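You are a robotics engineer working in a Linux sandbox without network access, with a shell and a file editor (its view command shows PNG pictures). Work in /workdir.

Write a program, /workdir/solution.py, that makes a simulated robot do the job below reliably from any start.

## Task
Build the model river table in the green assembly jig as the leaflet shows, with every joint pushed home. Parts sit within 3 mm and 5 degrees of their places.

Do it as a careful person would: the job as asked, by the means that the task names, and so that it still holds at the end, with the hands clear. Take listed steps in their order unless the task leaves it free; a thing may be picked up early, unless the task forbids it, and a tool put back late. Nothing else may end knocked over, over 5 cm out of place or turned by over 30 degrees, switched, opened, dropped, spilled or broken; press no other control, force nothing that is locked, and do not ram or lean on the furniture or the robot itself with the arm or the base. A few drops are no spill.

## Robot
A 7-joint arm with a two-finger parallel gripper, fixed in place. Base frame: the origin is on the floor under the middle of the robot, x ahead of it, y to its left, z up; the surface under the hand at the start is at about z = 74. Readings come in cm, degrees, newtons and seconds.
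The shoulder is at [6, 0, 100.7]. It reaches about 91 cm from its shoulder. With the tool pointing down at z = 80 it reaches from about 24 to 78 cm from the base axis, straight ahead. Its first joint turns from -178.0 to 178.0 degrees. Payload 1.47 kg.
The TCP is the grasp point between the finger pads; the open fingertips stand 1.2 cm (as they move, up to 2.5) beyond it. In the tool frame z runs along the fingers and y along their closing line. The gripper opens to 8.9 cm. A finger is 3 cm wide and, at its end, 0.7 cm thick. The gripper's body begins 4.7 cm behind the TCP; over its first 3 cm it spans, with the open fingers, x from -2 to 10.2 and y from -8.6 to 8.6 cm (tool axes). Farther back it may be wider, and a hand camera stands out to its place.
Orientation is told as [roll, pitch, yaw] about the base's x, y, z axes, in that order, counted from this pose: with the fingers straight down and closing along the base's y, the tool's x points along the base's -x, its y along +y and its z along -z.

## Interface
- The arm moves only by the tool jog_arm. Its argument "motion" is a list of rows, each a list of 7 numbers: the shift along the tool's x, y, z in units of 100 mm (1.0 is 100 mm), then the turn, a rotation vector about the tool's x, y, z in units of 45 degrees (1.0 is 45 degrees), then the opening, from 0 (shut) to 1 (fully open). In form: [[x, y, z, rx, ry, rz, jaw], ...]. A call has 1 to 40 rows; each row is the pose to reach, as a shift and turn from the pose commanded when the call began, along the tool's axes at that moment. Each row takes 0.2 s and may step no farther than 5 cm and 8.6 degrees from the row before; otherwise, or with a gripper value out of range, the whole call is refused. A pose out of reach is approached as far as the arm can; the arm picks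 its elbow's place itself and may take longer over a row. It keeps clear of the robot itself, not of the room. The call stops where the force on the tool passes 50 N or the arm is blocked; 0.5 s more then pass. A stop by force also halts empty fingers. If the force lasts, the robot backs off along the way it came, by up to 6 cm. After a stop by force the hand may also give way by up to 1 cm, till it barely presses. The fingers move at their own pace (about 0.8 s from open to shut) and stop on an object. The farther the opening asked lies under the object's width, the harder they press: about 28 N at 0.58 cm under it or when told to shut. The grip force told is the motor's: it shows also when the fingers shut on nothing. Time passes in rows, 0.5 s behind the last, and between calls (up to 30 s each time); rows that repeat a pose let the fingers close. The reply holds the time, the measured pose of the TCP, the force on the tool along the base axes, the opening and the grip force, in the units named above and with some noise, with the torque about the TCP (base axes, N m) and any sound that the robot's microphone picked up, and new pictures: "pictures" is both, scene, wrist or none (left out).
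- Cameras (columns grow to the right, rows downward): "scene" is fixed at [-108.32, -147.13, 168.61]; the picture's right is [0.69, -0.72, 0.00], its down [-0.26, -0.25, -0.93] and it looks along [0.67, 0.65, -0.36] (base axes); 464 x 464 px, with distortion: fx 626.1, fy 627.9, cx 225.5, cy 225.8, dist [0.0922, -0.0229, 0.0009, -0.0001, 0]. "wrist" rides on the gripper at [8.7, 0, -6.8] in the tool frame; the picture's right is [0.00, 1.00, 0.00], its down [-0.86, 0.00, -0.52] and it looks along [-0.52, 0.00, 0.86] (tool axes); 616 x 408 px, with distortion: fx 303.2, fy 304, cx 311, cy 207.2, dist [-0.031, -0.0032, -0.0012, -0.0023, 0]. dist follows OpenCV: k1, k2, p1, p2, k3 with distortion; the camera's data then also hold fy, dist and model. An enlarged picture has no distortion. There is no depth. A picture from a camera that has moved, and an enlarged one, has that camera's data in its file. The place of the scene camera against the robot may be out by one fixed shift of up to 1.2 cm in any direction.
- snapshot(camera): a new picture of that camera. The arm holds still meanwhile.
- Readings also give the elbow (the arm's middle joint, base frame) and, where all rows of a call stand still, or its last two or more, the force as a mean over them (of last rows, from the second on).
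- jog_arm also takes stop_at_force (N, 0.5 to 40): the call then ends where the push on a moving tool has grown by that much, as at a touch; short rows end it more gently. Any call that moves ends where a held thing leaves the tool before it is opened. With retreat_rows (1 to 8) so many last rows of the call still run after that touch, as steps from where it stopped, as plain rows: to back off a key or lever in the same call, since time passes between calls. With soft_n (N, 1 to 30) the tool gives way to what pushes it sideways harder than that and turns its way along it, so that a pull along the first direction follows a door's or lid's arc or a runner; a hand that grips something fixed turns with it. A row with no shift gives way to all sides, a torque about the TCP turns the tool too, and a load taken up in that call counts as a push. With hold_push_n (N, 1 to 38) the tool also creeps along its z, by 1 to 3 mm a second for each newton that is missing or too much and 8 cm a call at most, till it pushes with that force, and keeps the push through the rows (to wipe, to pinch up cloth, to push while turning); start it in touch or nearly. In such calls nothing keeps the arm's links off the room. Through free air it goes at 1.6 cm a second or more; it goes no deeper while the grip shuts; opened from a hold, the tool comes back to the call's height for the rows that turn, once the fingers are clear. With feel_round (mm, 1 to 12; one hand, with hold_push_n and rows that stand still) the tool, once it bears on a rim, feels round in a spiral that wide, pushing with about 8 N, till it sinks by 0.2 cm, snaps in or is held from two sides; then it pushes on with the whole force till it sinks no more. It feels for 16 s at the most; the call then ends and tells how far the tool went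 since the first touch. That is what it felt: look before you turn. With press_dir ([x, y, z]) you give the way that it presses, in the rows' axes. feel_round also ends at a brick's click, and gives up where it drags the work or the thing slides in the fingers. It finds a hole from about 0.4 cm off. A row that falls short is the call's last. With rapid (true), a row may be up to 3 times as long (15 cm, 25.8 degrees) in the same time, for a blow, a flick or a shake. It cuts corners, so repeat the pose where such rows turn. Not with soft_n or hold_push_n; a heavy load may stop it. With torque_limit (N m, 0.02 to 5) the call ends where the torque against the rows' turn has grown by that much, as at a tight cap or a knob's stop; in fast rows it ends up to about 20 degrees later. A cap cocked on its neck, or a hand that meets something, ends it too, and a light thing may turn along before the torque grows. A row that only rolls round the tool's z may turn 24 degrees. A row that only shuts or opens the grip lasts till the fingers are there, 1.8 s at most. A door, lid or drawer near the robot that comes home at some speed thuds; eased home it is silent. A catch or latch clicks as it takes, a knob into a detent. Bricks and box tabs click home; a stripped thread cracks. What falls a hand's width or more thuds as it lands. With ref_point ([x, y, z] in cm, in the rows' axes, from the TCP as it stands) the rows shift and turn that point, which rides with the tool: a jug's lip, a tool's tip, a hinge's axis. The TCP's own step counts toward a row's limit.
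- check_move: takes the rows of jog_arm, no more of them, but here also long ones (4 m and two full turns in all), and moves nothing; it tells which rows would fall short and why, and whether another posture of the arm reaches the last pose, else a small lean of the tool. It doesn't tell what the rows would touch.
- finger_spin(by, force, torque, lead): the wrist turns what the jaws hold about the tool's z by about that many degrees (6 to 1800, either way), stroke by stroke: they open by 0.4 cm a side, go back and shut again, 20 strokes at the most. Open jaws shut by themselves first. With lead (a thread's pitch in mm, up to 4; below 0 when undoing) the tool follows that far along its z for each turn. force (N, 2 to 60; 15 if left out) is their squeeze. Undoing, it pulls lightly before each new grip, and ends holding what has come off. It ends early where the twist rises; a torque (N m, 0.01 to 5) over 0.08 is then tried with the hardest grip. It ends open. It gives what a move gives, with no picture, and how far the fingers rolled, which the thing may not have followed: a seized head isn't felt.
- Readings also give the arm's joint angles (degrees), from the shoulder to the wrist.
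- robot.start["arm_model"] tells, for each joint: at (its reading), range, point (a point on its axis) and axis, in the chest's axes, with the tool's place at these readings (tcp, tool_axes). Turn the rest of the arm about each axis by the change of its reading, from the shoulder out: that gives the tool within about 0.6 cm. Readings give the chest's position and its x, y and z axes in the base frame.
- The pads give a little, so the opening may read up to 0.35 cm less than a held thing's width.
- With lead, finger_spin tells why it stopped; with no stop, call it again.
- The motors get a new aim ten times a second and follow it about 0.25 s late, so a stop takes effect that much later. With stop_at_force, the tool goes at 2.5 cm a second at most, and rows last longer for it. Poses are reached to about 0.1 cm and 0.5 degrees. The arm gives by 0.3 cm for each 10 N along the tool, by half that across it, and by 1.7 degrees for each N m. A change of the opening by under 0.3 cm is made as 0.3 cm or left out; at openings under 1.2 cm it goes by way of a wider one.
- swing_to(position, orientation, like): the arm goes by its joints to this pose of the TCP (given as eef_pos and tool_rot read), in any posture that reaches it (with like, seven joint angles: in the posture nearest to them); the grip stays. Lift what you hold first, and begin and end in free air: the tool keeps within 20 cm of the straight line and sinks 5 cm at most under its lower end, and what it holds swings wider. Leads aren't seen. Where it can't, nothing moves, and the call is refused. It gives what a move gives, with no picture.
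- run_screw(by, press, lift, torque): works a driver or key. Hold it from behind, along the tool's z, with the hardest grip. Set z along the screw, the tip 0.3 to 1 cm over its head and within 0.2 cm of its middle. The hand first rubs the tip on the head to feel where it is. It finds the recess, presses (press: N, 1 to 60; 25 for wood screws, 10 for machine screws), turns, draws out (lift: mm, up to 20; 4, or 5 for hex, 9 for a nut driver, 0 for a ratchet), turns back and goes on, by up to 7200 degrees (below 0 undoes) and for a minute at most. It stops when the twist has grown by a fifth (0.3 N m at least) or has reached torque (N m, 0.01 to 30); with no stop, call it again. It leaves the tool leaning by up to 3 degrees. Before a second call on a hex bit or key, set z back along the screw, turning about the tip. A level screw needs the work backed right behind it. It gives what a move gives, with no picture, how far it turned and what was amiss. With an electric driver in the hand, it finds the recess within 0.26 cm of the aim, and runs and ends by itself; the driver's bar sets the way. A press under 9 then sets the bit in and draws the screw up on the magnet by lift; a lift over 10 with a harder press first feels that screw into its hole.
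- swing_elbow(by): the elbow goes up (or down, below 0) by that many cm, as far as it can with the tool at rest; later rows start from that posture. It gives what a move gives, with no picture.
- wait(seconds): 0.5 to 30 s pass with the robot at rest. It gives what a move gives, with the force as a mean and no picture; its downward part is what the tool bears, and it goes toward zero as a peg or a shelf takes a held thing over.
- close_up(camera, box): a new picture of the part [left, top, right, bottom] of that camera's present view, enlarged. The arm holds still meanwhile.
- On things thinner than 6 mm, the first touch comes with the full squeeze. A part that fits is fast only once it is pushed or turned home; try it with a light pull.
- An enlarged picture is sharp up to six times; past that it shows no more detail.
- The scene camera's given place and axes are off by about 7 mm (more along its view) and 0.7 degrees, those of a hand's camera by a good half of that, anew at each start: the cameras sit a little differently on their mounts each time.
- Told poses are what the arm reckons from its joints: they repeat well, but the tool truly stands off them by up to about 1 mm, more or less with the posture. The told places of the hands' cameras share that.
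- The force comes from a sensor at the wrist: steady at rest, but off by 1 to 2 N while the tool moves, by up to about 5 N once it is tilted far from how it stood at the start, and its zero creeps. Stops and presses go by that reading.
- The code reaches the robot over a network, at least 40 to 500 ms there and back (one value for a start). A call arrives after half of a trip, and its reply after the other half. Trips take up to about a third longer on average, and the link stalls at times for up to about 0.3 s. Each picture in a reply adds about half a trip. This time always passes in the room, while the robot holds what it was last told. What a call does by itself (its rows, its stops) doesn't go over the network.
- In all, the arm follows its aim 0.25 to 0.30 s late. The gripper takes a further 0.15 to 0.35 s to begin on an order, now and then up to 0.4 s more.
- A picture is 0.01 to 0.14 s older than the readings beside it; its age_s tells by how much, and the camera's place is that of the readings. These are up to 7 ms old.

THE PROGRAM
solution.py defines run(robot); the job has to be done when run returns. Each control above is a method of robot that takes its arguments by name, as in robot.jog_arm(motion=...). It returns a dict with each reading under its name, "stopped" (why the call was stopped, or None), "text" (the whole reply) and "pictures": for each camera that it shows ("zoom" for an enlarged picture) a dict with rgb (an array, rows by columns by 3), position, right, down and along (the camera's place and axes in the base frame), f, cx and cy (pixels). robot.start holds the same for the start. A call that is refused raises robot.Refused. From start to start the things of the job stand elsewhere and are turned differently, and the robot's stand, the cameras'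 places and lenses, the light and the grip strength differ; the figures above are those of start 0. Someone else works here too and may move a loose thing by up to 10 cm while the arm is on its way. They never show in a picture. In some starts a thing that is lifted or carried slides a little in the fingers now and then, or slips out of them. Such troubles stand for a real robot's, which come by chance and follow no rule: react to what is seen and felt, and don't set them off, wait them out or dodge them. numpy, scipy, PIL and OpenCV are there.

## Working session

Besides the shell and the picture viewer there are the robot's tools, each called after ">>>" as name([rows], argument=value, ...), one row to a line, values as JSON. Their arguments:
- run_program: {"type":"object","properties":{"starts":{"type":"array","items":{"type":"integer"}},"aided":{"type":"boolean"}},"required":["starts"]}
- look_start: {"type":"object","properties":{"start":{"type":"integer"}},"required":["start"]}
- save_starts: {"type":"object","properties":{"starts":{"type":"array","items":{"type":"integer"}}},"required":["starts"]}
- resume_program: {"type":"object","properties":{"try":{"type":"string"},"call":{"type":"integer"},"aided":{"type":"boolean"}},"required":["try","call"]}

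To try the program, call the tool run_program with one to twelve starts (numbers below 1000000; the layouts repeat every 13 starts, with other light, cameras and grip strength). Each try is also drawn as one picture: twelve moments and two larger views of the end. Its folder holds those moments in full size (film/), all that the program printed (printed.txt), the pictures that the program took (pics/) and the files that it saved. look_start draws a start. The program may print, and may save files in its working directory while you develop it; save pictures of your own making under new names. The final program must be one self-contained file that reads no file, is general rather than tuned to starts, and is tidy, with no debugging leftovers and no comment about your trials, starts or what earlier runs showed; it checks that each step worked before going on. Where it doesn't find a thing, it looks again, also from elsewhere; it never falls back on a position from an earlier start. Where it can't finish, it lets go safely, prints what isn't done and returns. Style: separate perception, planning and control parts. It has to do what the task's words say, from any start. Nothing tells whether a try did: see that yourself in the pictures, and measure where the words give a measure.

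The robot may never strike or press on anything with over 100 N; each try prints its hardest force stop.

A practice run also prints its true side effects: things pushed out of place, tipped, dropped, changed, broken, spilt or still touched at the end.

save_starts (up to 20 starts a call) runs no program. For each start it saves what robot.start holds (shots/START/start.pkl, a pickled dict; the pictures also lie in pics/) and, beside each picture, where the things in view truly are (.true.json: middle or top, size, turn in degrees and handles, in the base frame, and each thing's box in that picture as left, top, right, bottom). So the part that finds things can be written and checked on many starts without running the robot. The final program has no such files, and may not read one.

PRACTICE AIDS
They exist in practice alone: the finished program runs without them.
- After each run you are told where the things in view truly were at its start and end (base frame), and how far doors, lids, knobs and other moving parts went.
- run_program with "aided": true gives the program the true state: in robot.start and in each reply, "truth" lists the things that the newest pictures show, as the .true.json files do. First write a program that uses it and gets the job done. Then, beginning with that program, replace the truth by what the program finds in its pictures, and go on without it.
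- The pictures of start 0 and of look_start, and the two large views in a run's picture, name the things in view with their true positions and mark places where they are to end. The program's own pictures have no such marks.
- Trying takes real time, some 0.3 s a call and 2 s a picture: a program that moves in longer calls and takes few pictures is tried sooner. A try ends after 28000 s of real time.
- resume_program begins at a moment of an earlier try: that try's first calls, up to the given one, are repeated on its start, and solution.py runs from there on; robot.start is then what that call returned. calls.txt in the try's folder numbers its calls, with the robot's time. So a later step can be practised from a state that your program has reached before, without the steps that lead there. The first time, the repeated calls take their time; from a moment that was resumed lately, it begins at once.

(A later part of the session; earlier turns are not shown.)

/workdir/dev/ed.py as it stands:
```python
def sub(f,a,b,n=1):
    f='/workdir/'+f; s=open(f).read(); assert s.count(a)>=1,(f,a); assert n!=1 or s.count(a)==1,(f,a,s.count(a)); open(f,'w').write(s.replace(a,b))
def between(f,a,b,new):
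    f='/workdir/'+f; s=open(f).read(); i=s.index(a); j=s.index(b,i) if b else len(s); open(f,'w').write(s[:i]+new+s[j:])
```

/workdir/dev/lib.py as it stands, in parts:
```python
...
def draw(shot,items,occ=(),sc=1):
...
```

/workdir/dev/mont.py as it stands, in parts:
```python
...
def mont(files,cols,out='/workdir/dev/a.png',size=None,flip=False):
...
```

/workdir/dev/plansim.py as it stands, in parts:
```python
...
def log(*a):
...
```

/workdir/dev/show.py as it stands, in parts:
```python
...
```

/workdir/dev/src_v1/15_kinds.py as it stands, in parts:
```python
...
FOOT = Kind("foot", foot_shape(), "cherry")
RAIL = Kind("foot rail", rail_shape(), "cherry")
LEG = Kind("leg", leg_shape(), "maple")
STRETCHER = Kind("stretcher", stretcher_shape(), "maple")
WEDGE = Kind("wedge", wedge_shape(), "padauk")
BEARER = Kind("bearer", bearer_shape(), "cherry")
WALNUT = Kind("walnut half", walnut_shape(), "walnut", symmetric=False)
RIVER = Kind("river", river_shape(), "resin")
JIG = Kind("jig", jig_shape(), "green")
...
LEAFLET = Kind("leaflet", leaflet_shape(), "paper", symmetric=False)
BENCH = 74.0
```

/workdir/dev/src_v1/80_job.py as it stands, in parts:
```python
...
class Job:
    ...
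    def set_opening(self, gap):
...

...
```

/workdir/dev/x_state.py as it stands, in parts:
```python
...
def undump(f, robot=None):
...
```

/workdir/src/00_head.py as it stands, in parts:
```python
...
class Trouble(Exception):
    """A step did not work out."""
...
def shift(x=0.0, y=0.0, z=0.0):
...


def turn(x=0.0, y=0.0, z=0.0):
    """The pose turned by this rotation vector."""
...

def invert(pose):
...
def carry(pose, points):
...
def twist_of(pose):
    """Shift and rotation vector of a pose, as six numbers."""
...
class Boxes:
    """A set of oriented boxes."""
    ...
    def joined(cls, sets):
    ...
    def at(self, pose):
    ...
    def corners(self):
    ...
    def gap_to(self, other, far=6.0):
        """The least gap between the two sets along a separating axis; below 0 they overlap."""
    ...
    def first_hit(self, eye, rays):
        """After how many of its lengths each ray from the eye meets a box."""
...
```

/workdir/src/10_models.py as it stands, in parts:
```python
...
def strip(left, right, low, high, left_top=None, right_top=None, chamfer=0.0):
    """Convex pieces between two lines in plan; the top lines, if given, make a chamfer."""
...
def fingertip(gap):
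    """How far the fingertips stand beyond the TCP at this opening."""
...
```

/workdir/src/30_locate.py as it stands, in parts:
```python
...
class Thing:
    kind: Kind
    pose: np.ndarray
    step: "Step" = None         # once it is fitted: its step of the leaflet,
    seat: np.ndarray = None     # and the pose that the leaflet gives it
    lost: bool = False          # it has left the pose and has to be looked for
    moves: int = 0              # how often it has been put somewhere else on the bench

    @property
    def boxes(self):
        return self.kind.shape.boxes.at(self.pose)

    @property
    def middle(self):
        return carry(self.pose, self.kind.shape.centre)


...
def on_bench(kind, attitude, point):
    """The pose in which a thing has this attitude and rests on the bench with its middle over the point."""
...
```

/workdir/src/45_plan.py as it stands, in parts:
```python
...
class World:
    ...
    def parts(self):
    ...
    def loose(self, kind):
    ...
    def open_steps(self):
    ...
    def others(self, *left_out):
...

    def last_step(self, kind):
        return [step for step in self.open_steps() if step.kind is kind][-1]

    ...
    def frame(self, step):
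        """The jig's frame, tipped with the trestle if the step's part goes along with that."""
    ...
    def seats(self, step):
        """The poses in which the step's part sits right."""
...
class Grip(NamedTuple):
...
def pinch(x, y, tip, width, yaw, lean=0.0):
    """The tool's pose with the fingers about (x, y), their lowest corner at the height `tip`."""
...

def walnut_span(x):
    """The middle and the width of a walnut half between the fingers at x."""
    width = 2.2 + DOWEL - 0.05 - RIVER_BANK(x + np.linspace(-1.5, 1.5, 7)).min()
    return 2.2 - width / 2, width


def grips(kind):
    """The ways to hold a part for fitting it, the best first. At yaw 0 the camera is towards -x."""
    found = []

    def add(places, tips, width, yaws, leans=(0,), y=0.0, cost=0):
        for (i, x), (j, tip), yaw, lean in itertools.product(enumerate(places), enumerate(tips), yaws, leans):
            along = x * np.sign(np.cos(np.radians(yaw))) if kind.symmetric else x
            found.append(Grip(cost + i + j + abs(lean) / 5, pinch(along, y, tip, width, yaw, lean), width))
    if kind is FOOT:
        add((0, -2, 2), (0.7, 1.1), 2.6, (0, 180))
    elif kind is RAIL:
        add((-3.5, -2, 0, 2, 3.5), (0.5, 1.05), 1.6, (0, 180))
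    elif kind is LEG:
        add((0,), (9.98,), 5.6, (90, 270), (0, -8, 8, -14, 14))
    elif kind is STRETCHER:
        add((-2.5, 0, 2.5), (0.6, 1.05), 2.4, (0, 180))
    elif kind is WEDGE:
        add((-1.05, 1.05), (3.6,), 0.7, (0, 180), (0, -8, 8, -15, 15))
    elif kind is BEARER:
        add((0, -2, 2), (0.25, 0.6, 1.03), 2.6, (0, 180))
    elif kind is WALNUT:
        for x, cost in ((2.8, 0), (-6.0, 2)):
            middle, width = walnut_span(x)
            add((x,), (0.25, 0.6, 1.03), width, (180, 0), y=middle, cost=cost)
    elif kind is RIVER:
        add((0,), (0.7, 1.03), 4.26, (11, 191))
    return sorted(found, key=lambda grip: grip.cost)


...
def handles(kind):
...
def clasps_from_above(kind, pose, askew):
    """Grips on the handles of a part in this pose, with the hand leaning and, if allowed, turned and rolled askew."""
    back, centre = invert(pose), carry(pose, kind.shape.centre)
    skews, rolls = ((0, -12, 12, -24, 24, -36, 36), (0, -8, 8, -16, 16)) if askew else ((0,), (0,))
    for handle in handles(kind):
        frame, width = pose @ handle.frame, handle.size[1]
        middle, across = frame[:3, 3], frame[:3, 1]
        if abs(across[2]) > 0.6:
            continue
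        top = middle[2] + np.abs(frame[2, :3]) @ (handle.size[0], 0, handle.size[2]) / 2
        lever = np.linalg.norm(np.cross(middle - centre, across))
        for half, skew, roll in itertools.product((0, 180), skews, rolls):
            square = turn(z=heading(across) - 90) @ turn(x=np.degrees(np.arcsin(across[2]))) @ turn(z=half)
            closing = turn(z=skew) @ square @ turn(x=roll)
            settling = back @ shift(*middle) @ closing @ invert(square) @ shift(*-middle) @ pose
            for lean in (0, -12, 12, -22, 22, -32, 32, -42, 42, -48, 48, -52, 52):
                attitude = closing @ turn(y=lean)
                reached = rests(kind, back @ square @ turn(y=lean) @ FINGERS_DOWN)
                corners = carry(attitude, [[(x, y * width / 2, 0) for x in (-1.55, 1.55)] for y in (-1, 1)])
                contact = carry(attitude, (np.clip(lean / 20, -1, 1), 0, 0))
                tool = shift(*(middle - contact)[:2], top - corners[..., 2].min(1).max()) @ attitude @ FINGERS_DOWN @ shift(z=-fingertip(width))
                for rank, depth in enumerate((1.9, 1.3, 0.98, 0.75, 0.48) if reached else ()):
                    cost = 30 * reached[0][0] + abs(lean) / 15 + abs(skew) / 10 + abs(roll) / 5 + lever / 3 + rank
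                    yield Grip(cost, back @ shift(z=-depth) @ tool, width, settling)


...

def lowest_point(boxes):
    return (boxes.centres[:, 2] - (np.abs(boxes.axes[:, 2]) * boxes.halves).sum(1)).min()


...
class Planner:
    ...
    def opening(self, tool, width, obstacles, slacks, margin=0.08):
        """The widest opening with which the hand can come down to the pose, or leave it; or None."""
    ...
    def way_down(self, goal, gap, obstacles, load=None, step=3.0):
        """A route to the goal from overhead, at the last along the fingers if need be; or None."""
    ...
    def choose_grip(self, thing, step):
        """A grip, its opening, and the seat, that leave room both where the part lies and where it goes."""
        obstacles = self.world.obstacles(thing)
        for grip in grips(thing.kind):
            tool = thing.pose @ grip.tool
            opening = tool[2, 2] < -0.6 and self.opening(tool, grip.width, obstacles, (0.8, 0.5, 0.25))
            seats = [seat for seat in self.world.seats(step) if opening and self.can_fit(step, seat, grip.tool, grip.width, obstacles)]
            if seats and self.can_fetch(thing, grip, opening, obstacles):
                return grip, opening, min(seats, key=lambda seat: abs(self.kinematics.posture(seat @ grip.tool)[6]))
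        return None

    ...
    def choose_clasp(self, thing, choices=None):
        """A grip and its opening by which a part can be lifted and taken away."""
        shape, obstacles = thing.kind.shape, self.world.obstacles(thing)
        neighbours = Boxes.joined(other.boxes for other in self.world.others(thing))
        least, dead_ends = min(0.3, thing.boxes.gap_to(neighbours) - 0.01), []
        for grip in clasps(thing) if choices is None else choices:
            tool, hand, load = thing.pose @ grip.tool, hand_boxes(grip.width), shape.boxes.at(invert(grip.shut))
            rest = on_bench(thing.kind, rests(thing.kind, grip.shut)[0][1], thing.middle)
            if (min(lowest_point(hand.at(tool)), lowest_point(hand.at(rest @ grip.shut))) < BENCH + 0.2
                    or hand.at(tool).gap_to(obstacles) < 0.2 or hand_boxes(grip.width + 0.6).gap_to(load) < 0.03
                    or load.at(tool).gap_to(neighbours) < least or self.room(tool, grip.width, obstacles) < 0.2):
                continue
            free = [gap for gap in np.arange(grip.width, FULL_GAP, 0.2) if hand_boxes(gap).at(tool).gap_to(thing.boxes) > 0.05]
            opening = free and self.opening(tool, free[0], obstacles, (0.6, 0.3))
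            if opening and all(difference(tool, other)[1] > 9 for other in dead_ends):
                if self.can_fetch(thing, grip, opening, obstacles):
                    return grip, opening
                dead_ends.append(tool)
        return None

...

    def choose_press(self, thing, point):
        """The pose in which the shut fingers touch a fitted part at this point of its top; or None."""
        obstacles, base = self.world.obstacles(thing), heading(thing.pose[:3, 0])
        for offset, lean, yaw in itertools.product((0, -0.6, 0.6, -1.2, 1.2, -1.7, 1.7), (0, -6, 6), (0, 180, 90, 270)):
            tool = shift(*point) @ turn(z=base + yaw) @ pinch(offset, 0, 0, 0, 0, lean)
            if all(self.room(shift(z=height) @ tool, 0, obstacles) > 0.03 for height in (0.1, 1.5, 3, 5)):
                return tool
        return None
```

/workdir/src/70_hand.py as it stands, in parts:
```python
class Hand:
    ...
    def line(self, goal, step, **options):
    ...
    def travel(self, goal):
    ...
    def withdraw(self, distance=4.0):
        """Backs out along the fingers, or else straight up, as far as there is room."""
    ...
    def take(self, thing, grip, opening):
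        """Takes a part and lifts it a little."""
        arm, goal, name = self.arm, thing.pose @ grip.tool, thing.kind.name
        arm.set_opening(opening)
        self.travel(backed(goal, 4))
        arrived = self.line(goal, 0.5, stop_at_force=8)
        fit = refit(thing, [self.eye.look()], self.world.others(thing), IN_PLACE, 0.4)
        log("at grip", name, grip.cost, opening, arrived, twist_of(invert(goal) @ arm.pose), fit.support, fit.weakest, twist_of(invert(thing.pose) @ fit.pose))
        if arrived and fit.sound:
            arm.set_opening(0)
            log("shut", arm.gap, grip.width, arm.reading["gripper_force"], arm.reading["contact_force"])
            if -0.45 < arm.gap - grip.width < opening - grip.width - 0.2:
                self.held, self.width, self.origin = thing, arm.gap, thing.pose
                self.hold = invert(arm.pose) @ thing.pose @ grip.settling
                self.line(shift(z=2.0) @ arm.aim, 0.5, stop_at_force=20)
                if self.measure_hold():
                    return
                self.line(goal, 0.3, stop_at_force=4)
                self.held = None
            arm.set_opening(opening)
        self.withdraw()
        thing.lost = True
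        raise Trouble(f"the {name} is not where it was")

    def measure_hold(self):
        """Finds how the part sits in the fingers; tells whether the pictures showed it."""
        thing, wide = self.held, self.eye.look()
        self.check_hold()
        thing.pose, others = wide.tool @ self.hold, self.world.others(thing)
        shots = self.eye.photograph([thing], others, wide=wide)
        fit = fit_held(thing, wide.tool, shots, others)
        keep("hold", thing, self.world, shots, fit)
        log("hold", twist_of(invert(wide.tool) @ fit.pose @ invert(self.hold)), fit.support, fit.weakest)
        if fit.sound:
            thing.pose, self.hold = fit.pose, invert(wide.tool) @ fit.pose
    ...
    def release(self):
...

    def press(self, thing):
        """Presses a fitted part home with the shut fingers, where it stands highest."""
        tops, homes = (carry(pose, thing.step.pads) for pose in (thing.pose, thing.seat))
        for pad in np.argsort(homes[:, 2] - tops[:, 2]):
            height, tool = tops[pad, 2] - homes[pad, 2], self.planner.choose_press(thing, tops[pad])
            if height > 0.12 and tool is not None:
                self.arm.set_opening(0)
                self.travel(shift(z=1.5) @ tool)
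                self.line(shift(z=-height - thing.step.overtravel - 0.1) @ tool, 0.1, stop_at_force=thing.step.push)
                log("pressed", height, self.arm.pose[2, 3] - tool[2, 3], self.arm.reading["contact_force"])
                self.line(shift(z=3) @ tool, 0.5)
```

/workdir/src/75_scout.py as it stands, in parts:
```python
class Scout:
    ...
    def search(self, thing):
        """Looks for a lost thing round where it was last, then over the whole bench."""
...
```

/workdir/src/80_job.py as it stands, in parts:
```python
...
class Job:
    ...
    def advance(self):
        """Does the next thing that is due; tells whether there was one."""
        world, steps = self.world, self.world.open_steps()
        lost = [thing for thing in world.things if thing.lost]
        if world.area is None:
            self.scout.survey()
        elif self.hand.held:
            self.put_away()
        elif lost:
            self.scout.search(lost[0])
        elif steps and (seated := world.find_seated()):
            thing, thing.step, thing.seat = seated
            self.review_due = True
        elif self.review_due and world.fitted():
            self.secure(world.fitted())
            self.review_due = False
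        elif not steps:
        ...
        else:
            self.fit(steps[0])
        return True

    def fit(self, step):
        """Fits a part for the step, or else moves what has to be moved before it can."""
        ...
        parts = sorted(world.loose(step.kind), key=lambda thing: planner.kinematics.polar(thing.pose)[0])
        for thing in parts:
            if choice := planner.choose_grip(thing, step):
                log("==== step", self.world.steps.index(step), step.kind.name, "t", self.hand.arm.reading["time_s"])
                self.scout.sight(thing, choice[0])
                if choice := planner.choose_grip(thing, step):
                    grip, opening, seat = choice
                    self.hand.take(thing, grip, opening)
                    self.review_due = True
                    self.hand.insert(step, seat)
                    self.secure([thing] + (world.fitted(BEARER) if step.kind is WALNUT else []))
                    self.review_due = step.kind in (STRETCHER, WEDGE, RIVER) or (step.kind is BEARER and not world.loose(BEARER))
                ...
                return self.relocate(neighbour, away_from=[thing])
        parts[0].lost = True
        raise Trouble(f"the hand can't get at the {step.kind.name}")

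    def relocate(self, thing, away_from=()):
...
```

```bash
cd /workdir; grep -v '^identified' runs/033_start16/printed.txt | cut -c1-170 | sed -n 1,75p; cd dev; python3 show.py 033_start16 3 23:0 28 31:0 34:0 >/dev/null
```

```text
slips [0.06 0.11 0.16 0.05 0.07 0.07]
calibration [-0.01 -0.01  0.   -0.07  0.01  0.03] [4, 4, 3, 4, 3, 4, 4, 4] [0.04 0.2  0.35 0.38 0.2  0.15] [ 47.82  31.1   74.91   0.05  -0.11 -44.98] [0.   0.   0.01]
[c88]
==== relocate walnut half t 123.2
[k1] sight walnut half [-0.07 -0.01 -0.03 -0.   -0.01 -0.09] 0.93 0.87
clasp 4.47 6.65 [-0.27 -0.26 -0.93] [ 6.09 -0.32  2.97]
at grip walnut half 4.47 6.65 True [ 0.   -0.02  0.02 -0.12 -0.2  -0.04] 0.77 0.54 [ 0.04 -0.03 -0.03  0.19  0.17  0.08]
shut 5.12 5.05 26.0 [0.4, -0.5, 0.4]
[k2] hold [-0.05 -0.   -0.   -0.02 -0.09 -0.42] 0.89 0.75
spot [  31.69   41.81   74.     -0.     -0.   -135.05]
[k3] hold [ 0.21 -0.02  0.14 -0.22 -4.98 -0.49] 0.85 0.68
stopped: stopped in row 12: the force on the tool changed by as much as was asked; the commanded pose now lies on the row's line, as far along as the tool got 0.19 0.17 [
[c121]
==== step 0 foot t 191.6
[k4] sight foot [-0.03 -0.04 -0.01  0.    0.01 -0.06] 0.92 0.87
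at grip foot 0.0 4.2 True [ 0.01 -0.02 -0.02 -0.1  -0.11 -0.15] 0.71 0.61 [-0.01  0.   -0.01 -0.09  0.09  0.04]
shut 2.6 2.6 26.6 [-0.1, -0.4, 0.5]
[k5] hold [-0.   -0.02 -0.03  0.01 -0.09 -0.05] 0.89 0.82
[k6] hold [-0.   -0.01  0.01  0.01 -0.   -0.03] 0.89 0.72
hover (0, 0) [-0.01 -0.04  0.02 -0.1   0.04 -0.1 ]
stopped: stopped in row 13: the force on the tool changed by as much as was asked; the commanded pose now lies on the row's line, as far along as the tool got 0.18 0.15 [
down -0.01 [-0.03  0.01  0.19 -0.1  -0.06 -0.1 ] [0.1, 0.0, 0.5]
[k7] inspect foot [ 0.01  0.02 -0.04  0.1   0.11 -0.21] 0.89 0.74 225.4 0.01
[c167]
==== step 1 foot t 252.4
[k8] sight foot [ 0.06 -0.06  0.01 -0.   -0.01 -0.02] 0.87 0.83
at grip foot 1.0 3.1 True [-0.03 -0.03 -0.04 -0.1   0.11  0.09] 0.69 0.58 [-0.04  0.02 -0.02 -0.05  0.03  0.06]
shut 2.6 2.6 26.9 [-0.1, -0.5, 1.2]
[k9] hold [-0.   -0.03 -0.01 -0.01 -0.01  0.1 ] 0.86 0.78
[k10] hold [ 0.01 -0.   -0.   -0.01  0.01  0.02] 0.93 0.86
hover (0, 0) [ 0.    0.01  0.03 -0.06  0.11 -0.06]
stopped: stopped in row 13: the force on the tool changed by as much as was asked; the commanded pose now lies on the row's line, as far along as the tool got 0.23 0.09 [
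down 0.02 [-0.03  0.02  0.22 -0.06  0.01 -0.06] [0.3, -0.3, 0.7]
[k11] inspect foot [0.03 0.02 0.02 0.13 0.11 0.06] 0.71 0.56 244.4 0.01
[c214]
==== step 2 foot rail t 319.6
[k12] sight foot rail [-0.05  0.02 -0.01 -0.   -0.02  0.06] 0.94 0.89
at grip foot rail 0.0 3.2 True [-0.02 -0.01 -0.03 -0.    0.02 -0.07] 0.9 0.78 [-0.02  0.02 -0.01 -0.1   0.55 -0.  ]
shut 1.6 1.6 27.4 [-0.1, -0.2, 0.1]
[k13] hold [-0.01 -0.01 -0.    0.01 -0.04 -0.05] 0.93 0.83
[k14] hold [-0.   -0.   -0.13  0.   -0.07  0.03] 0.95 0.88
hover (0, 0) [-0.07  0.    0.02 -0.24  0.09 -0.09]
stopped: stopped in row 23: the force on the tool changed by as much as was asked; the commanded pose now lies on the row's line, as far along as the tool got 0.31 0.33 [
down 0.13 [ 0.03 -0.02  0.33 -0.24 -0.21 -0.08] [0.2, 0.1, 0.7]
[k15] inspect foot rail [ 0.03 -0.06 -0.22 -0.27 -0.    0.01] 0.94 0.24 255.6 0.02
[c266]
==== step 3 leg t 390.1
[k16] sight leg [ 0.03 -0.04 -0.03 -0.03 -0.13 -0.04] 0.84 0.72
at grip leg 0.0 7.2 True [ 0.   -0.    0.02  0.07  0.07  0.02] 0.63 0.49 [-0.   -0.01 -0.06 -0.28  0.09  0.2 ]
shut 5.6 5.6 27.0 [0.0, 0.1, 0.5]
[k17] hold [-0.02 -0.02  0.01 -0.08 -0.04  0.02] 0.79 0.7
[k18] hold [-0.   -0.    0.   -0.08  0.02 -0.  ] 0.74 0.63
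hover (0, 0) [-0.   -0.04  0.01 -0.13  0.01 -0.01]
down -0.02 [ 0.02 -0.    0.18 -0.03  0.11 -0.01] [-0.3, -0.4, 2.8]
spread [ 9.65  0.01  1.24  0.05  0.06 89.88] [-0.7, 0.9, 0.4]
[k19] inspect leg [ 0.06  0.   -0.05  0.11 -0.02 -0.04] 0.74 0.59 240.8 0.01
[c308]
==== step 4 leg t 448.8
[k20] sight leg [ 0.03 -0.04 -0.02 -0.05 -0.13 -0.03] 0.81 0.66
at grip leg 0.0 7.2 True [-0.02  0.06  0.03 -0.03  0.16  0.13] 0.64 0.46 [ 0.02 -0.   -0.04 -0.15 -0.11 -0.49]
shut 5.6 5.6 26.5 [0.0, 0.0, 0.4]
[k21] hold [-0.05  0.05  1.07  0.35 -0.02  0.14] 0.78 0.67
stopped: stopped in row 11: the held thing left the tool; the commanded pose is now the measured one 3.86 18.49 [0.4, 0.0, 0.1] 0.0
Setback: the leg slipped out of the fingers.
[c328]
loose walnut half 0.89 0.69 774.75 0.16
[k22] search leg 6 [np.float32(0.96)] [0.79 0.46 0.16 0.14 0.12 0.12 0.1  0.1 ]
[k23] found [ 57.79  37.93  75.32 -39.66  91.58 -87.91] [-0.17 -0.98  0.05] 0.8 0.73
[c378]
[k24] inspect foot [ 0.07 -0.01 -0.01 -0.   -0.05 -0.  ] 0.8 0.65 190.6 0.01
[k25] inspect foot [ 0.06  0.06 -0.04  0.09  0.04 -0.16] 0.77 0.63 313.2 0.01
[k26] inspect foot rail [ 0.02  0.04 -0.01  1.23 -0.03 -0.07] 0.72 0.62 346.8 0.01
[k27] inspect leg [ 0.1  -0.02  0.01 -0.02  0.06 -0.13] 0.68 0.55 385.0 0.01
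[c406]
==== relocate leg t 615.0
```

View /workdir/dev/a.png

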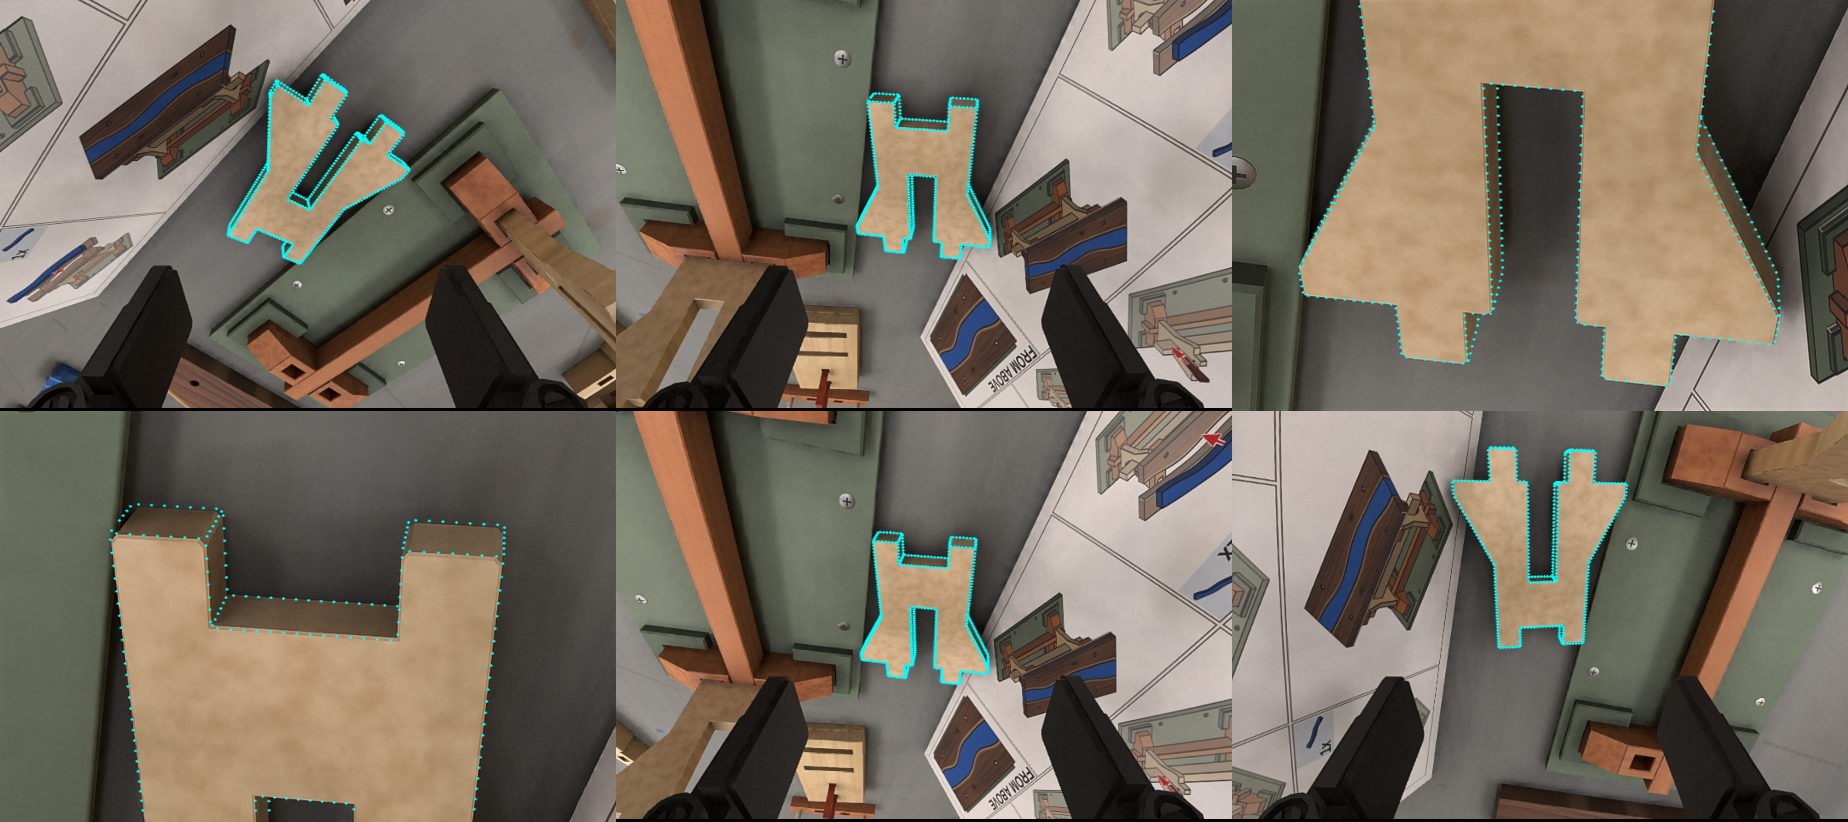

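```bash
cd /workdir && cat > dev/slips.py <<'E'
import re,sys,glob
for f in sorted(glob.glob('/workdir/runs/0[2-9]*/printed.txt')):
    run=f.split('/')[-2]
    if len(sys.argv)>1 and run<sys.argv[1]: continue
    cur='';n=0;takes=0;ev=[]
    for l in open(f):
        if l.startswith('===='): cur=' '.join(l.split()[1:-2]);n=0
        if l.startswith('shut'): takes+=1
        m=re.search(r'hold \[([^\]]*)\]',l)
        if m:
            n+=1;v=[float(x) for x in m.group(1).split()]
            if max(map(abs,v[:3]))>0.28 or max(map(abs,v[3:]))>2.5: ev.append(f'   {cur} hold#{n} {v}')
        if 'left the tool' in l: ev.append(f'   {cur} after hold#{n}: LEFT {l.split(":")[1][11:18]} {l.split("one")[-1].strip()}')
    print(run,takes);print('\n'.join(ev))
E
python3 dev/slips.py 022
```

```text
022_start11 0

023_start11 0

024_start1 2

024_start2 13

025_start1 14
   step 7 wedge hold#3 [-0.4, -0.03, 0.39, 0.06, -3.52, -0.0]
025_start3 13
   step 1 foot hold#2 [-0.09, 0.01, 0.09, 0.03, 2.71, -0.01]
026_start7 7

027_start7 7
   relocate wedge after hold#1: LEFT  row 5 12.85 57.8 [-0.3, 1.4, -0.4] 0.0
028_start7 1

029_start12 14

029_start4 14
   step 0 foot hold#1 [0.01, 0.02, 1.23, -0.09, 0.13, -0.08]
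   step 4 leg hold#2 [0.03, -0.0, 0.52, 0.01, -0.08, -0.11]
   step 6 wedge hold#2 [0.0, -0.01, 0.34, 0.03, 0.01, 0.02]
   relocate bearer after hold#1: LEFT  row 12 0.14 0.15 [0.2, 0.1, 0.3] 0.0
030_start17 23
   relocate bearer after hold#1: LEFT  row 9 10.12 32.01 [-0.1, 0.4, 0.2] 0.0
   step 3 leg after hold#0: LEFT  row 4 0.05 0.08 [0.1, -0.1, -0.2] 4.08
   step 4 leg after hold#1: LEFT  row 5 11.02 44.32 [-0.4, 0.4, -0.2] 0.0
   relocate leg after hold#1: LEFT  row 7 2.97 49.35 [-0.3, 0.2, 0.1] 0.0
030_start23 16
   relocate bearer hold#1 [0.29, 0.01, 0.12, 0.16, 0.16, -0.39]
033_start16 9
   relocate walnut half hold#2 [0.21, -0.02, 0.14, -0.22, -4.98, -0.49]
   step 4 leg hold#1 [-0.05, 0.05, 1.07, 0.35, -0.02, 0.14]
   step 4 leg after hold#1: LEFT  row 11 3.86 18.49 [0.4, 0.0, 0.1] 0.0
   relocate leg after hold#0: LEFT  row 1 3.2 3.8 [0.1, 0.2, 0.5] 0.0
033_start18 16
   relocate foot hold#1 [0.42, -0.15, 0.38, -1.09, 0.53, 0.71]
033_start19 13
```

```bash
cd /workdir && for r in 029_start4 029_start12 030_start17 030_start23 033_start18 033_start19 025_start3; do echo "== $r"; grep -E -A8 '^==== relocate' runs/$r/printed.txt | grep -E '^(====|clasp|spot|Setback)' | cut -c1-110 | tr '\n' ' ' | sed 's/====/\n/g'; echo; done; cat dev/dropsim.py; cat dev/plansim.py
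```

```text
== 029_start4

 relocate foot t 124.6 clasp 0.8 4.0 [ 0.18  0.11 -0.98] [0.07 0.   3.45] spot [56.   17.5  74.    0.    0.   61.51] 
 relocate bearer t 176.3 clasp 2.67 3.4 [-0.17  0.12 -0.98] [-2.43  0.    3.05] spot None 
 relocate bearer t 222.7 clasp 2.67 3.4 [-0.17  0.12 -0.98] [-2.43  0.    3.05] spot None 
 relocate bearer t 1071.7 clasp 6.32 7.2 [ 0.25 -0.28 -0.93] [0.   0.   3.18] spot [ 68.5    5.    74.     0.     0.   162.29] Setback: the bearer slipped out of the fingers. 
== 029_start12

 relocate foot t 196.3 clasp 2.4 4.6 [ 0.05 -0.24 -0.97] [-0.07  0.36  3.24] spot [ 48.51 -27.48  74.     0.     0.    67.78] 
== 030_start17

 relocate bearer t 115.4 clasp 2.67 3.4 [-0.17  0.12 -0.98] [-2.43  0.    3.05] spot [  35.99   52.49   74.     -0.     -0.   -125.6 ] Setback: the bearer slipped out of the fingers. 
 relocate bearer t 260.8 clasp 32.8 3.0 [ 0.66 -0.08 -0.74] [ 0.94 -2.27  0.79] spot [ 24.88  40.68  80.8   20.62 -88.27  20.62] 
 relocate foot t 312.2 clasp 0.8 4.0 [ 0.18  0.11 -0.98] [ 0.07 -0.    3.45] spot [55.99 17.49 74.    0.    0.   61.32] 
 relocate leg t 967.1 clasp 3.6 2.6 [ 0.36  0.39 -0.85] [ 5.36 -0.    9.75] spot [ 60.99   9.99  74.     0.     0.   137.24] Setback: the leg slipped out of the fingers. 
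 relocate leg t 1090.2 clasp 5.9 7.0 [ 0.34  0.66 -0.67] [-0.    2.21  4.53] spot [ 58.49   9.99  74.     0.     0.   153.18] 
 relocate bearer t 1591.4 clasp 4.05 4.0 [ 0.67  0.33 -0.67] [0.92 0.   3.18] spot [ 25.99  34.99  74.     0.     0.   -34.04] 
 relocate bearer t 1713.1 clasp 6.32 7.2 [ 0.25 -0.28 -0.93] [0.   0.   3.18] spot [ 68.49   4.99  74.     0.     0.   161.87] 
 relocate walnut half t 1939.8 clasp 4.07 6.77 [ 0.33  0.42 -0.85] [ 3.15 -0.29  3.04] spot [  34.26   56.88   74.     -0.     -0.   -128.56] 
== 030_start23

 relocate bearer t 1238.3 clasp 2.67 4.0 [ 0.18  0.1  -0.98] [-2.43 -0.    3.05] spot [ 63.5    2.51  74.     0.     0.   -30.  ] 
 relocate bearer t 1393.6 clasp 8.27 7.0 [ 0.66 -0.09 -0.74] [-1.76  0.54  3.18] spot [ 63.5    2.51  74.     0.     0.   142.84] 
== 033_start18

 relocate leg t 221.2 clasp 1.46 2.6 [-0.  0. -1.] [-3.09 -0.   10.39] spot [68.5   7.51 74.    0.    0.   44.24] 
 relocate leg t 293.9 clasp 1.46 2.6 [-0.  0. -1.] [-3.09 -0.   10.39] spot [ 53.5   12.51  74.     0.     0.   134.52] 
 relocate foot t 363.3 clasp 10.53 6.2 [ 0.76  0.07 -0.64] [-1.4   1.08  3.64] spot [ 63.5   20.01  74.     0.     0.   140.05] 
== 033_start19

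== 025_start3

 relocate bearer t 742.8 spot [68.49  0.   74.    0.    0.    5.27] 
 step 9 bearer t 783.1 
 relocate walnut half t 978.6 spot [ 34.19  25.69  74.     0.     0.   -45.5 ] Setback: there is no clear way. spot [ 34.19  25.69  74.     0.     0.   -45.5 ] 
from plansim import *
import plansim
def trial(seed,verb=False):
    rng=np.random.default_rng(seed); s=int(rng.choice([0,1,2,6,7,8,9,11,3,10])); k=int(rng.integers(13))
    j=job(s); w=j.world
    for step in w.steps[:k]:
        t=w.loose(step.kind)[0]; t.step=step; t.seat=t.pose=w.seats(step)[0]
    if k==11: w.set_lean(-4)
    kind=w.steps[k].kind; t=w.loose(kind)[0]
    atts=[turn(x=90),turn(x=-90)]+([turn(x=180),turn()] if kind not in(LEG,WEDGE) else [])
    if kind in (WALNUT,RIVER): atts=[turn(x=180),turn()]
    if kind is BEARER: atts=[turn(x=90),turn(x=-90),turn()]
    a=int(rng.integers(len(atts))); start=t.middle
    while True:
        u=rng.random(); p=start*(1-u)+w.jig.middle*u+rng.normal(size=3)*4
        pose=on_bench(kind,turn(z=rng.random()*360)@atts[a],p)
        for lift in (0,0.9):
            b=kind.shape.boxes.at(shift(z=lift)@pose)
            if b.gap_to(Boxes.joined(x.boxes for x in w.others(t)))>-0.02: break
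        else: continue
        break
    t.pose=shift(z=lift)@pose; p0=t.pose
    plansim.VERB=verb; t0=time.time(); ok=True; n=len(w.open_steps())
    try:
        while t.seat is None and j.advance(): pass
    except Trouble as e: ok=str(e)
    print(seed,'lay',s,'k',k,kind.name,'up',p0[2,:3].round(),'gap',round(kind.shape.boxes.at(p0).gap_to(w.jig.boxes,30),1),ok,'moves',t.moves,[(x.kind.name,x.moves) for x in w.things if x.moves and x is not t],round(time.time()-t0),flush=True)
    return j,t,p0
if __name__=='__main__':
    for seed in range(int(sys.argv[1]),int(sys.argv[2])): trial(seed,len(sys.argv)>3)
# planning-only simulation of the job
from lib import *
import traceback
VERB=False
def log(*a):
    if VERB and (str(a[0]).startswith('====') or a[0] in('spot','clasp')): print('  ',*a)
def keep(*a): pass
def checkpoint(j): pass
import lib
lib.log=log; lib.keep=keep; lib.checkpoint=checkpoint
class FArm(Arm):
    def __init__(s,k): s.kinematics=k; s.aim=shift(45,-10,110)@turn(z=90)@FINGERS_DOWN; s.opening=FULL_GAP; s.reading={'time_s':0,'gripper_force':0,'contact_force':0}; s.w=0; s.bad=0
    pose=property(lambda s:s.aim)
    gap=property(lambda s:max(s.opening,s.w))
    def send(s,poses,**o):
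        for p in poses[-1:]:
            if s.kinematics.posture(p) is None: s.bad+=1; print('   UNREACHABLE',twist_of(p))
        s.aim=poses[-1]; return True
    def swing(s,g): s.aim=g; return True
    def raise_elbow(s,a): return True
class FEye:
    def look(s): return None
    def photograph(s,*a,**k): return []
class FHand(Hand):
    def measure_hold(s): return True
    def take(s,thing,grip,opening): s.arm.w=0; so=s.arm.set_opening; s.arm.set_opening=lambda g:(setattr(s.arm,'w',grip.width if g==0 else 0),so(g)); Hand.take(s,thing,grip,opening); del s.arm.set_opening
    def release(s): s.arm.w=0; return Hand.release(s)
    def start_wedge(s,step,seat):
        Hand.start_wedge(s,step,seat); return True
def okfit(thing,*a,**k): return Fit(thing.pose if thing.seat is None else thing.seat,1,1,100,np.zeros(6))
lib.refit=okfit; lib.fit_loose=okfit; lib.fit_in_place=okfit
class FScout(Scout):
    def measure_lean(s,shots):
        w=s.world
        w.set_lean((-4 if w.fitted(WALNUT)[0].step.seat[1,3]>0 else 4) if len(w.fitted(WALNUT))==1 else 0)
def job(s):
    w,pl=true_world(s); j=Job.__new__(Job); j.world=w; j.planner=pl; j.hand=FHand(FArm(pl.kinematics),FEye(),pl); j.scout=FScout(j.hand); j.review_due=False; j.SETBACKS=1
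    return j
if __name__=='__main__':
    for s in map(int,sys.argv[1:]):
        t=time.time(); j=job(s); r=j.build()
        print(s,r,[(x.kind.name,x.moves) for x in j.world.things if x.moves],round(time.time()-t),flush=True)
```

```bash
cd /workdir/dev && python3 - <<'E'
from ed import *
P='src/45_plan.py'
sub(P,'''        add((0, -2, 2), (0.7, 1.1), 2.6, (0, 180))''','''        add((0, -2, 2), (0.4, 1.1), 2.6, (0, 180), LEANS)''')
sub(P,'''        add((0,), (9.98,), 5.6, (90, 270), (0, -8, 8, -14, 14))''','''        add((0,), (7.1, 8.0), 1.2, (0, 180), LEANS)
        add((0,), (9.98,), 5.6, (90, 270), (0, -8, 8, -14, 14), cost=8)''')
sub(P,'''        add((0, -2, 2), (0.25, 0.6, 1.03), 2.6, (0, 180))''','''        add((0, -2, 2), (0.25, 0.6), 2.6, (0, 180), LEANS)''')
sub(P,'''            add((x,), (0.25, 0.6, 1.03), width, (180, 0), y=middle, cost=cost)''','''            add((x,), (0.25, 0.6), width, (180, 0), LEANS, y=middle, cost=cost)''')
sub(P,'''def grips(kind):''','''LEANS = (0, -8, 8, -15, 15, -22, 22)


def grips(kind):''')
sub(P,'''def walnut_span(x):''','''def bite(kind, tool, width):
    """How far a part reaches in between the pads, on the side where that is less; the tool's pose is in its frame."""
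    points = carry(invert(tool), kind.shape.points)
    points = points[np.abs(points[:, 0]) < 1.5]
    return fingertip(width) - max(points[side * points[:, 1] > width / 2 - 0.5, 2].min(initial=9) for side in (-1, 1))


def walnut_span(x):''')
sub(P,'''            for lean in (0, -12, 12, -22, 22, -32, 32, -42, 42, -48, 48, -52, 52):''','''            tops = top + square[2, 1] * np.array([-width, width]) / 2
            for lean in (0, -12, 12, -22, 22, -32, 32, -42, 42, -48, 48, -52, 52):''')
sub(P,'top - corners[..., 2].min(1).max())','(tops - corners[..., 2].min(1)).min())')
sub(P,'''def lowest_point(boxes):''','''def has_failed(thing, grip):
    """Whether the fingers have already missed the part at much the same place, shutting the same way."""
    tip = thing.pose @ grip.tool @ shift(z=fingertip(grip.width))
    return any(np.linalg.norm(tip[:2, 3] - miss[:2, 3]) < 1.5 and tip[2, 3] > miss[2, 3] - 0.25 and abs(tip[:3, 1] @ miss[:3, 1]) > 0.9
               for miss in thing.misses)


def lowest_point(boxes):''')
sub(P,'''            opening = tool[2, 2] < -0.6 and self.opening(''','''            opening = tool[2, 2] < -0.6 and not has_failed(thing, grip) and self.opening(''')
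sub(P,'''            if (min(lowest_point(hand.at(tool)), lowest_point(hand.at(rest @ grip.shut))) < BENCH + 0.2
''','''            if (has_failed(thing, grip) or min(lowest_point(hand.at(tool)), lowest_point(hand.at(rest @ grip.shut))) < BENCH + 0.2
''')
sub(P,'''    def choose_press(self''','''    def ways_out(self, thing):
        """Level shifts that give a loose part clearly more room and meet nothing on the way; the best first."""
        neighbours, found = Boxes.joined(other.boxes for other in self.world.others(thing)), []
        now = thing.boxes.gap_to(neighbours, 4)
        for angle in range(0, 360, 6):
            for length in range(1, 21):
                way = shift(*turn(z=angle)[:3, 0] * length)
                boxes = thing.boxes.at(way)
                room = boxes.gap_to(neighbours, 4)
                if room < min(now - 0.15, 0.2):
                    break
                if room > max(now, 0) + 0.7 and self.world.on_bench(boxes.corners(), 2).all():
                    found.append((room - 0.08 * length, way))
        return [way for _, way in sorted(found, key=lambda entry: -entry[0])]

    def choose_drag(self, thing):
        """The pose in which the shut fingers touch the top of a loose part, and the shift that draws it clear; or None."""
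        obstacles, tops = self.world.obstacles(thing), []
        for handle in handles(thing.kind):
            over = (thing.pose @ handle.frame)[:3, 3] + (0, 0, 40)
            tops.append(over - (0, 0, thing.boxes.first_hit(over, np.array([[0, 0, -1.0]]))[0]))
        tops = sorted((top for top in tops if top[2] > BENCH), key=lambda top: np.linalg.norm((top - thing.middle)[:2]))
        tools = [shift(*top) @ pinch(0, 0, 0, 0, yaw, lean) for lean in (0, -15, 15, -30, 30) for top in tops[:4] for yaw in range(0, 360, 30)]
        tools = [tool for tool in tools if self.room(tool, 0, obstacles) > 0.2]
        for way, tool in itertools.product(self.ways_out(thing)[:40], tools):
            if (all(self.room(pose, 0, obstacles) > 0.2 for pose in between(tool, way @ tool, 1.5)[::-1])
                    and all(self.way_down(shift(z=1.5) @ end, 0, obstacles) for end in (tool, way @ tool))):
                return tool, way
        return None

    def choose_press(self''')
sub('src/30_locate.py','''    moves: int = 0              # how often it has been put somewhere else on the bench
''','''    moves: int = 0              # how often it has been put somewhere else on the bench
    misses: tuple = ()          # the fingertips' poses at which the hand failed to take it
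''')
H='src/70_hand.py'
between(H,'        if arrived and fit.sound:','    def measure_hold','''        if arrived and fit.sound:
            arm.set_opening(0)
            log("shut", arm.gap, grip.width, arm.reading["gripper_force"], arm.reading["contact_force"])
            if -0.45 < arm.gap - grip.width < opening - grip.width - 0.2:
                return self.lift(thing, grip)
            arm.set_opening(opening)
        if fit.sound:
            thing.misses += (goal @ shift(z=fingertip(grip.width)),)
        self.withdraw()
        thing.lost = True
        raise Trouble(f"the fingers missed the {name}")

    def lift(self, thing, grip):
        """Lifts a gripped part a little; if it can't be seen there, or has nearly slid out, it is put back."""
        arm, start = self.arm, self.arm.aim
        self.held, self.width, self.origin = thing, arm.gap, thing.pose
        self.hold = invert(arm.pose) @ thing.pose @ grip.settling
        self.line(shift(z=2.0) @ start, 0.5, stop_at_force=20)
        if self.measure_hold() and bite(thing.kind, invert(self.hold), self.width) > min(0.6, 0.6 * bite(thing.kind, grip.shut, grip.width)):
            return
        self.line(start, 0.15, stop_at_force=4)
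        self.release()
        thing.lost = True
        raise Trouble(f"the {thing.kind.name} is not held well")

''')
sub(H,'''    def press(self, thing):''','''    def drag(self, thing, tool, way):
        """Sets the shut fingers on a loose part and draws it over the bench."""
        arm = self.arm
        arm.set_opening(0)
        self.travel(shift(z=1.5) @ tool)
        thing.lost = True
        if not self.line(shift(z=-1.0) @ tool, 0.15, stop_at_force=3):
            log("touch", twist_of(invert(tool) @ arm.pose), arm.reading["contact_force"])
            self.line(way @ arm.aim, 0.5, hold_push_n=4, press_dir=(-arm.aim[2, :3]).tolist())
            log("dragged", twist_of(invert(way @ tool) @ arm.pose), arm.reading["contact_force"])
            arm.aim, thing.pose = arm.pose, way @ thing.pose
        self.line(shift(z=3) @ arm.aim, 0.5)

    def press(self, thing):''')
J='src/80_job.py'
sub(J,'''        for thing in parts:
            if planner.choose_clasp(thing):
                return self.relocate(thing)
''','''        for thing in parts:
            clasp = planner.choose_clasp(thing)
            firm = clasp and not thing.misses and bite(thing.kind, clasp[0].shut, clasp[0].width) > 0.7
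            if not firm and thing.moves < self.MOVES // 2 and (drag := planner.choose_drag(thing)):
                log("==== drag", thing.kind.name, drag[1][:2, 3], drag[0][:3, 2], "t", self.hand.arm.reading["time_s"])
                thing.moves += 1
                return self.hand.drag(thing, *drag)
            if clasp:
                return self.relocate(thing)
''')
sub(J,'''        parts[0].lost = True
''','''        parts[0].lost, parts[0].misses = True, ()
''')
sub(J,'''            self.fit(steps[0])
''','''            self.fit(world.next_step())
''')
sub(P,'''    def last_step(self, kind):''','''    def next_step(self):
        """The leaflet's next step; of the legs, the farther goes in first, so that none is carried over the other."""
        steps = self.open_steps()
        legs = [step for step in steps if step.kind is LEG and steps[0].kind is LEG]
        return max(legs, key=lambda step: np.linalg.norm(self.seats(step)[0][:3, 3] - self.loose(LEG)[0].middle), default=steps[0])

    def last_step(self, kind):''')
E
cat > t42.py <<'E'
from lib import *
j=undump('/workdir/runs/033_start16/c0406.pkl'); w=j.world; pl=j.planner
t=w.loose(LEG)[0]
t0=time.time(); c=pl.choose_clasp(t); print(c and (c[0].cost,c[1],bite(LEG,c[0].shut,c[0].width),twist_of(c[0].tool)),time.time()-t0)
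t0=time.time(); ws=pl.ways_out(t); print(len(ws),[x[:2,3] for x in ws[:5]],time.time()-t0)
t0=time.time(); d=pl.choose_drag(t); print(d and (twist_of(d[0]),d[1][:2,3]),time.time()-t0)
for k in (FOOT,RAIL,LEG,STRETCHER,WEDGE,BEARER,WALNUT,RIVER): print(k.name,len(grips(k)),np.array([bite(k,g.tool,g.width) for g in grips(k)][::3]).round(1))
E
python3 t42.py; (python3 plansim.py 0 1 2 3 4 5 > /tmp/p1.txt 2>&1 &) ; python3 plansim.py 6 7 8 9 10 11; sleep 20; cat /tmp/p1.txt
```

```text
(np.float64(37.10333333333333), np.float64(7.2), np.float64(0.4104978771477745), array([ -0.061,  -2.712,  10.866, -55.151,  55.151,  77.208])) 1.958726406097412
0 [] 0.029671192169189453
None 0.4237079620361328
foot 84 [2.2 1.5 2.2 2.2 2.2 1.5 2.2 2.1 2.3 1.5 1.5 2.2 1.5 1.5 2.1 2.3 1.4 1.5 1.5 2.1 1.5 1.5 2.1 1.5 1.4 1.3 1.9 1.4]
foot rail 20 [1.5 1.  1.  1.5 1.5 1.  1. ]
leg 38 [4.3 3.4 4.3 3.4 4.4 4.4 3.4 4.5 3.6 3.6 1.2 1.2 1.1]
stretcher 12 [1.6 1.2 1.2 1.6]
wedge 20 [1.6 1.6 1.3 1.3 1.1 1.6 1.6]
bearer 84 [1.4 1.  1.3 1.3 1.4 1.  1.4 1.3 1.4 1.  1.  1.4 1.  1.  1.3 1.4 1.  1.  1.  1.3 1.  1.  1.4 1.  1.  1.  1.4 1. ]
walnut half 56 [1.4 1.  1.3 1.4 1.  1.4 1.  1.3 1.  1.  1.4 1.  1.3 1.3 1.  1.  1.4 1.4 1. ]
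river 4 [0.9 0.6]
6 True [] 17
7 True [] 19
8 True [] 17
9 True [] 17
10 True [('bearer', 1)] 28
11 True [] 18
0 True [] 18
1 True [] 19
2 True [] 20
3 True [('walnut half', 1)] 23
4 True [('bearer', 1), ('bearer', 1), ('walnut half', 1)] 31
```

```bash
cd /workdir/dev && sed -n 40,80p lib.py; cat > t43.py <<'E'
from lib import *
j=undump('/workdir/runs/033_start16/c0406.pkl'); w=j.world; pl=j.planner
t=w.loose(LEG)[0]
for o in w.others(t): 
    g=t.boxes.gap_to(o.boxes)
    if g<6: print(o.kind.name,g,twist_of(invert(w.jig.pose)@o.pose))
print(carry(invert(w.jig.pose),t.boxes.corners()).min(0),carry(invert(w.jig.pose),t.boxes.corners()).max(0),twist_of(invert(w.jig.pose)@t.pose))
d=undump(glob.glob('/workdir/runs/033_start16/k023*')[0]); L=w.loose(LEAFLET)[0]
mont([draw(s,[(L.kind.shape,L.pose),(JIG.shape,w.jig.pose)]) for s in d['shots'] if not s.enlarged],3)
E
python3 t43.py
```

```text
    th={}
    for r in [d['start']]+d['views']:
        for t in r['truth']: th[(t['name'],tuple(t['centre']))]=t
    return out,list(th.values())
KINDS = {k.name: k for k in (FOOT, RAIL, LEG, STRETCHER, WEDGE, BEARER, WALNUT, RIVER, JIG, HOLDER, LEAFLET)}
def load_world(s):
    w=World(); w.things=[Thing(KINDS[n],p) for n,p in pickle.load(open(f'/workdir/dev/world{s}.pkl','rb'))]
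    for t in w.things:
        z={JIG:74.9,LEG:74.8,WEDGE:74.8}.get(t.kind,74)
        t.pose=shift(*t.pose[:2,3],z)@turn(z=heading(t.pose[:3,0]))
    w.jig=w.things[0]; w.jig.seat=w.jig.pose
    k=Kinematics(pickle.load(open(f'/workdir/shots/{s}/start.pkl','rb')))
    return w,Planner(k,w)
def load_keep(f):
    d=pickle.load(open(f,'rb')); shots=[]
    for p in d['shots']:
        s=Shot.__new__(Shot); s.__dict__.update(p); s.fingers=Boxes(**p['fingers']); s._blurred={}; shots.append(s)
    d['shots']=shots; d['kind']=KINDS[d['kind']]; d['others']=[Thing(KINDS[n],p,seat=q) for n,p,q in d['others']]
    return d

NAMES={'table foot':FOOT,'table leg':LEG,'tusk wedge':WEDGE,'top bearer':BEARER,'walnut top half':WALNUT,'foot rail':RAIL,'slotted stretcher':STRETCHER,'resin river':RIVER,'slotted block':HOLDER}
def true_world(s):
    w,pl=load_world(s); tr=survey_shots(s)[1]; ds=[]
    for t in w.things:
        c=[np.array(x['centre'][:2])-t.middle[:2] for x in tr if NAMES.get(x['name']) is t.kind]
        if c:
            d=min(c,key=np.linalg.norm); t.pose=shift(*d)@t.pose; ds.append(d)
    for t in w.things:
        if t.kind in(JIG,LEAFLET): t.pose=shift(*np.mean(ds,0))@t.pose
    w.jig.seat=w.jig.pose; w.set_bounds()
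    return w,pl
def plan_pic(w,extra=(),sc=7):
    im=np.full((int(150*sc*0.75),int(160*sc*0.8),3),255,np.uint8)
    def px(p): return np.round(np.c_[(64-p[:,1])*sc,(105-p[:,0])*sc]).astype(np.int32)
    for r in (30,60,72): cv2.circle(im,tuple(map(int,px(np.array([[6.,0]]))[0])),r*sc,(200,200,200))
    for boxes,col in [(t.boxes,(0,0,0) if t.seat is None else (0,140,0)) for t in w.things]+[(w.clutter,(255,0,255))]+[(e,(0,0,255)) for e in extra]:
        for c in boxes.corners().reshape(-1,8,3): cv2.polylines(im,[cv2.convexHull(px(c))],True,col)
    for t in w.things: cv2.putText(im,t.kind.name[:3],tuple(map(int,px(t.middle[None])[0])),0,.45,(255,0,0))
    return im
jig -0.6052946690695062 [-0.  0.  0.  0. -0. -0.]
leaflet 0.21233167461422653 [ 4.528 16.702 -0.943 -0.081  0.081 -0.   ]
foot 5.63936432334768 [ -9.442   0.058  -0.039   0.039   0.098 -90.164]
foot 2.256790640184792 [  9.571  -0.007  -0.007   0.036  -0.043 -90.001]
leg 5.54965473737217 [ 9.594 -0.02   1.258  0.036  0.061 89.87 ]
[-3.929  7.349 -0.981] [ 8.357 17.355  1.993] [ -3.335  10.722   0.095 -65.751  63.632 -54.142]
```

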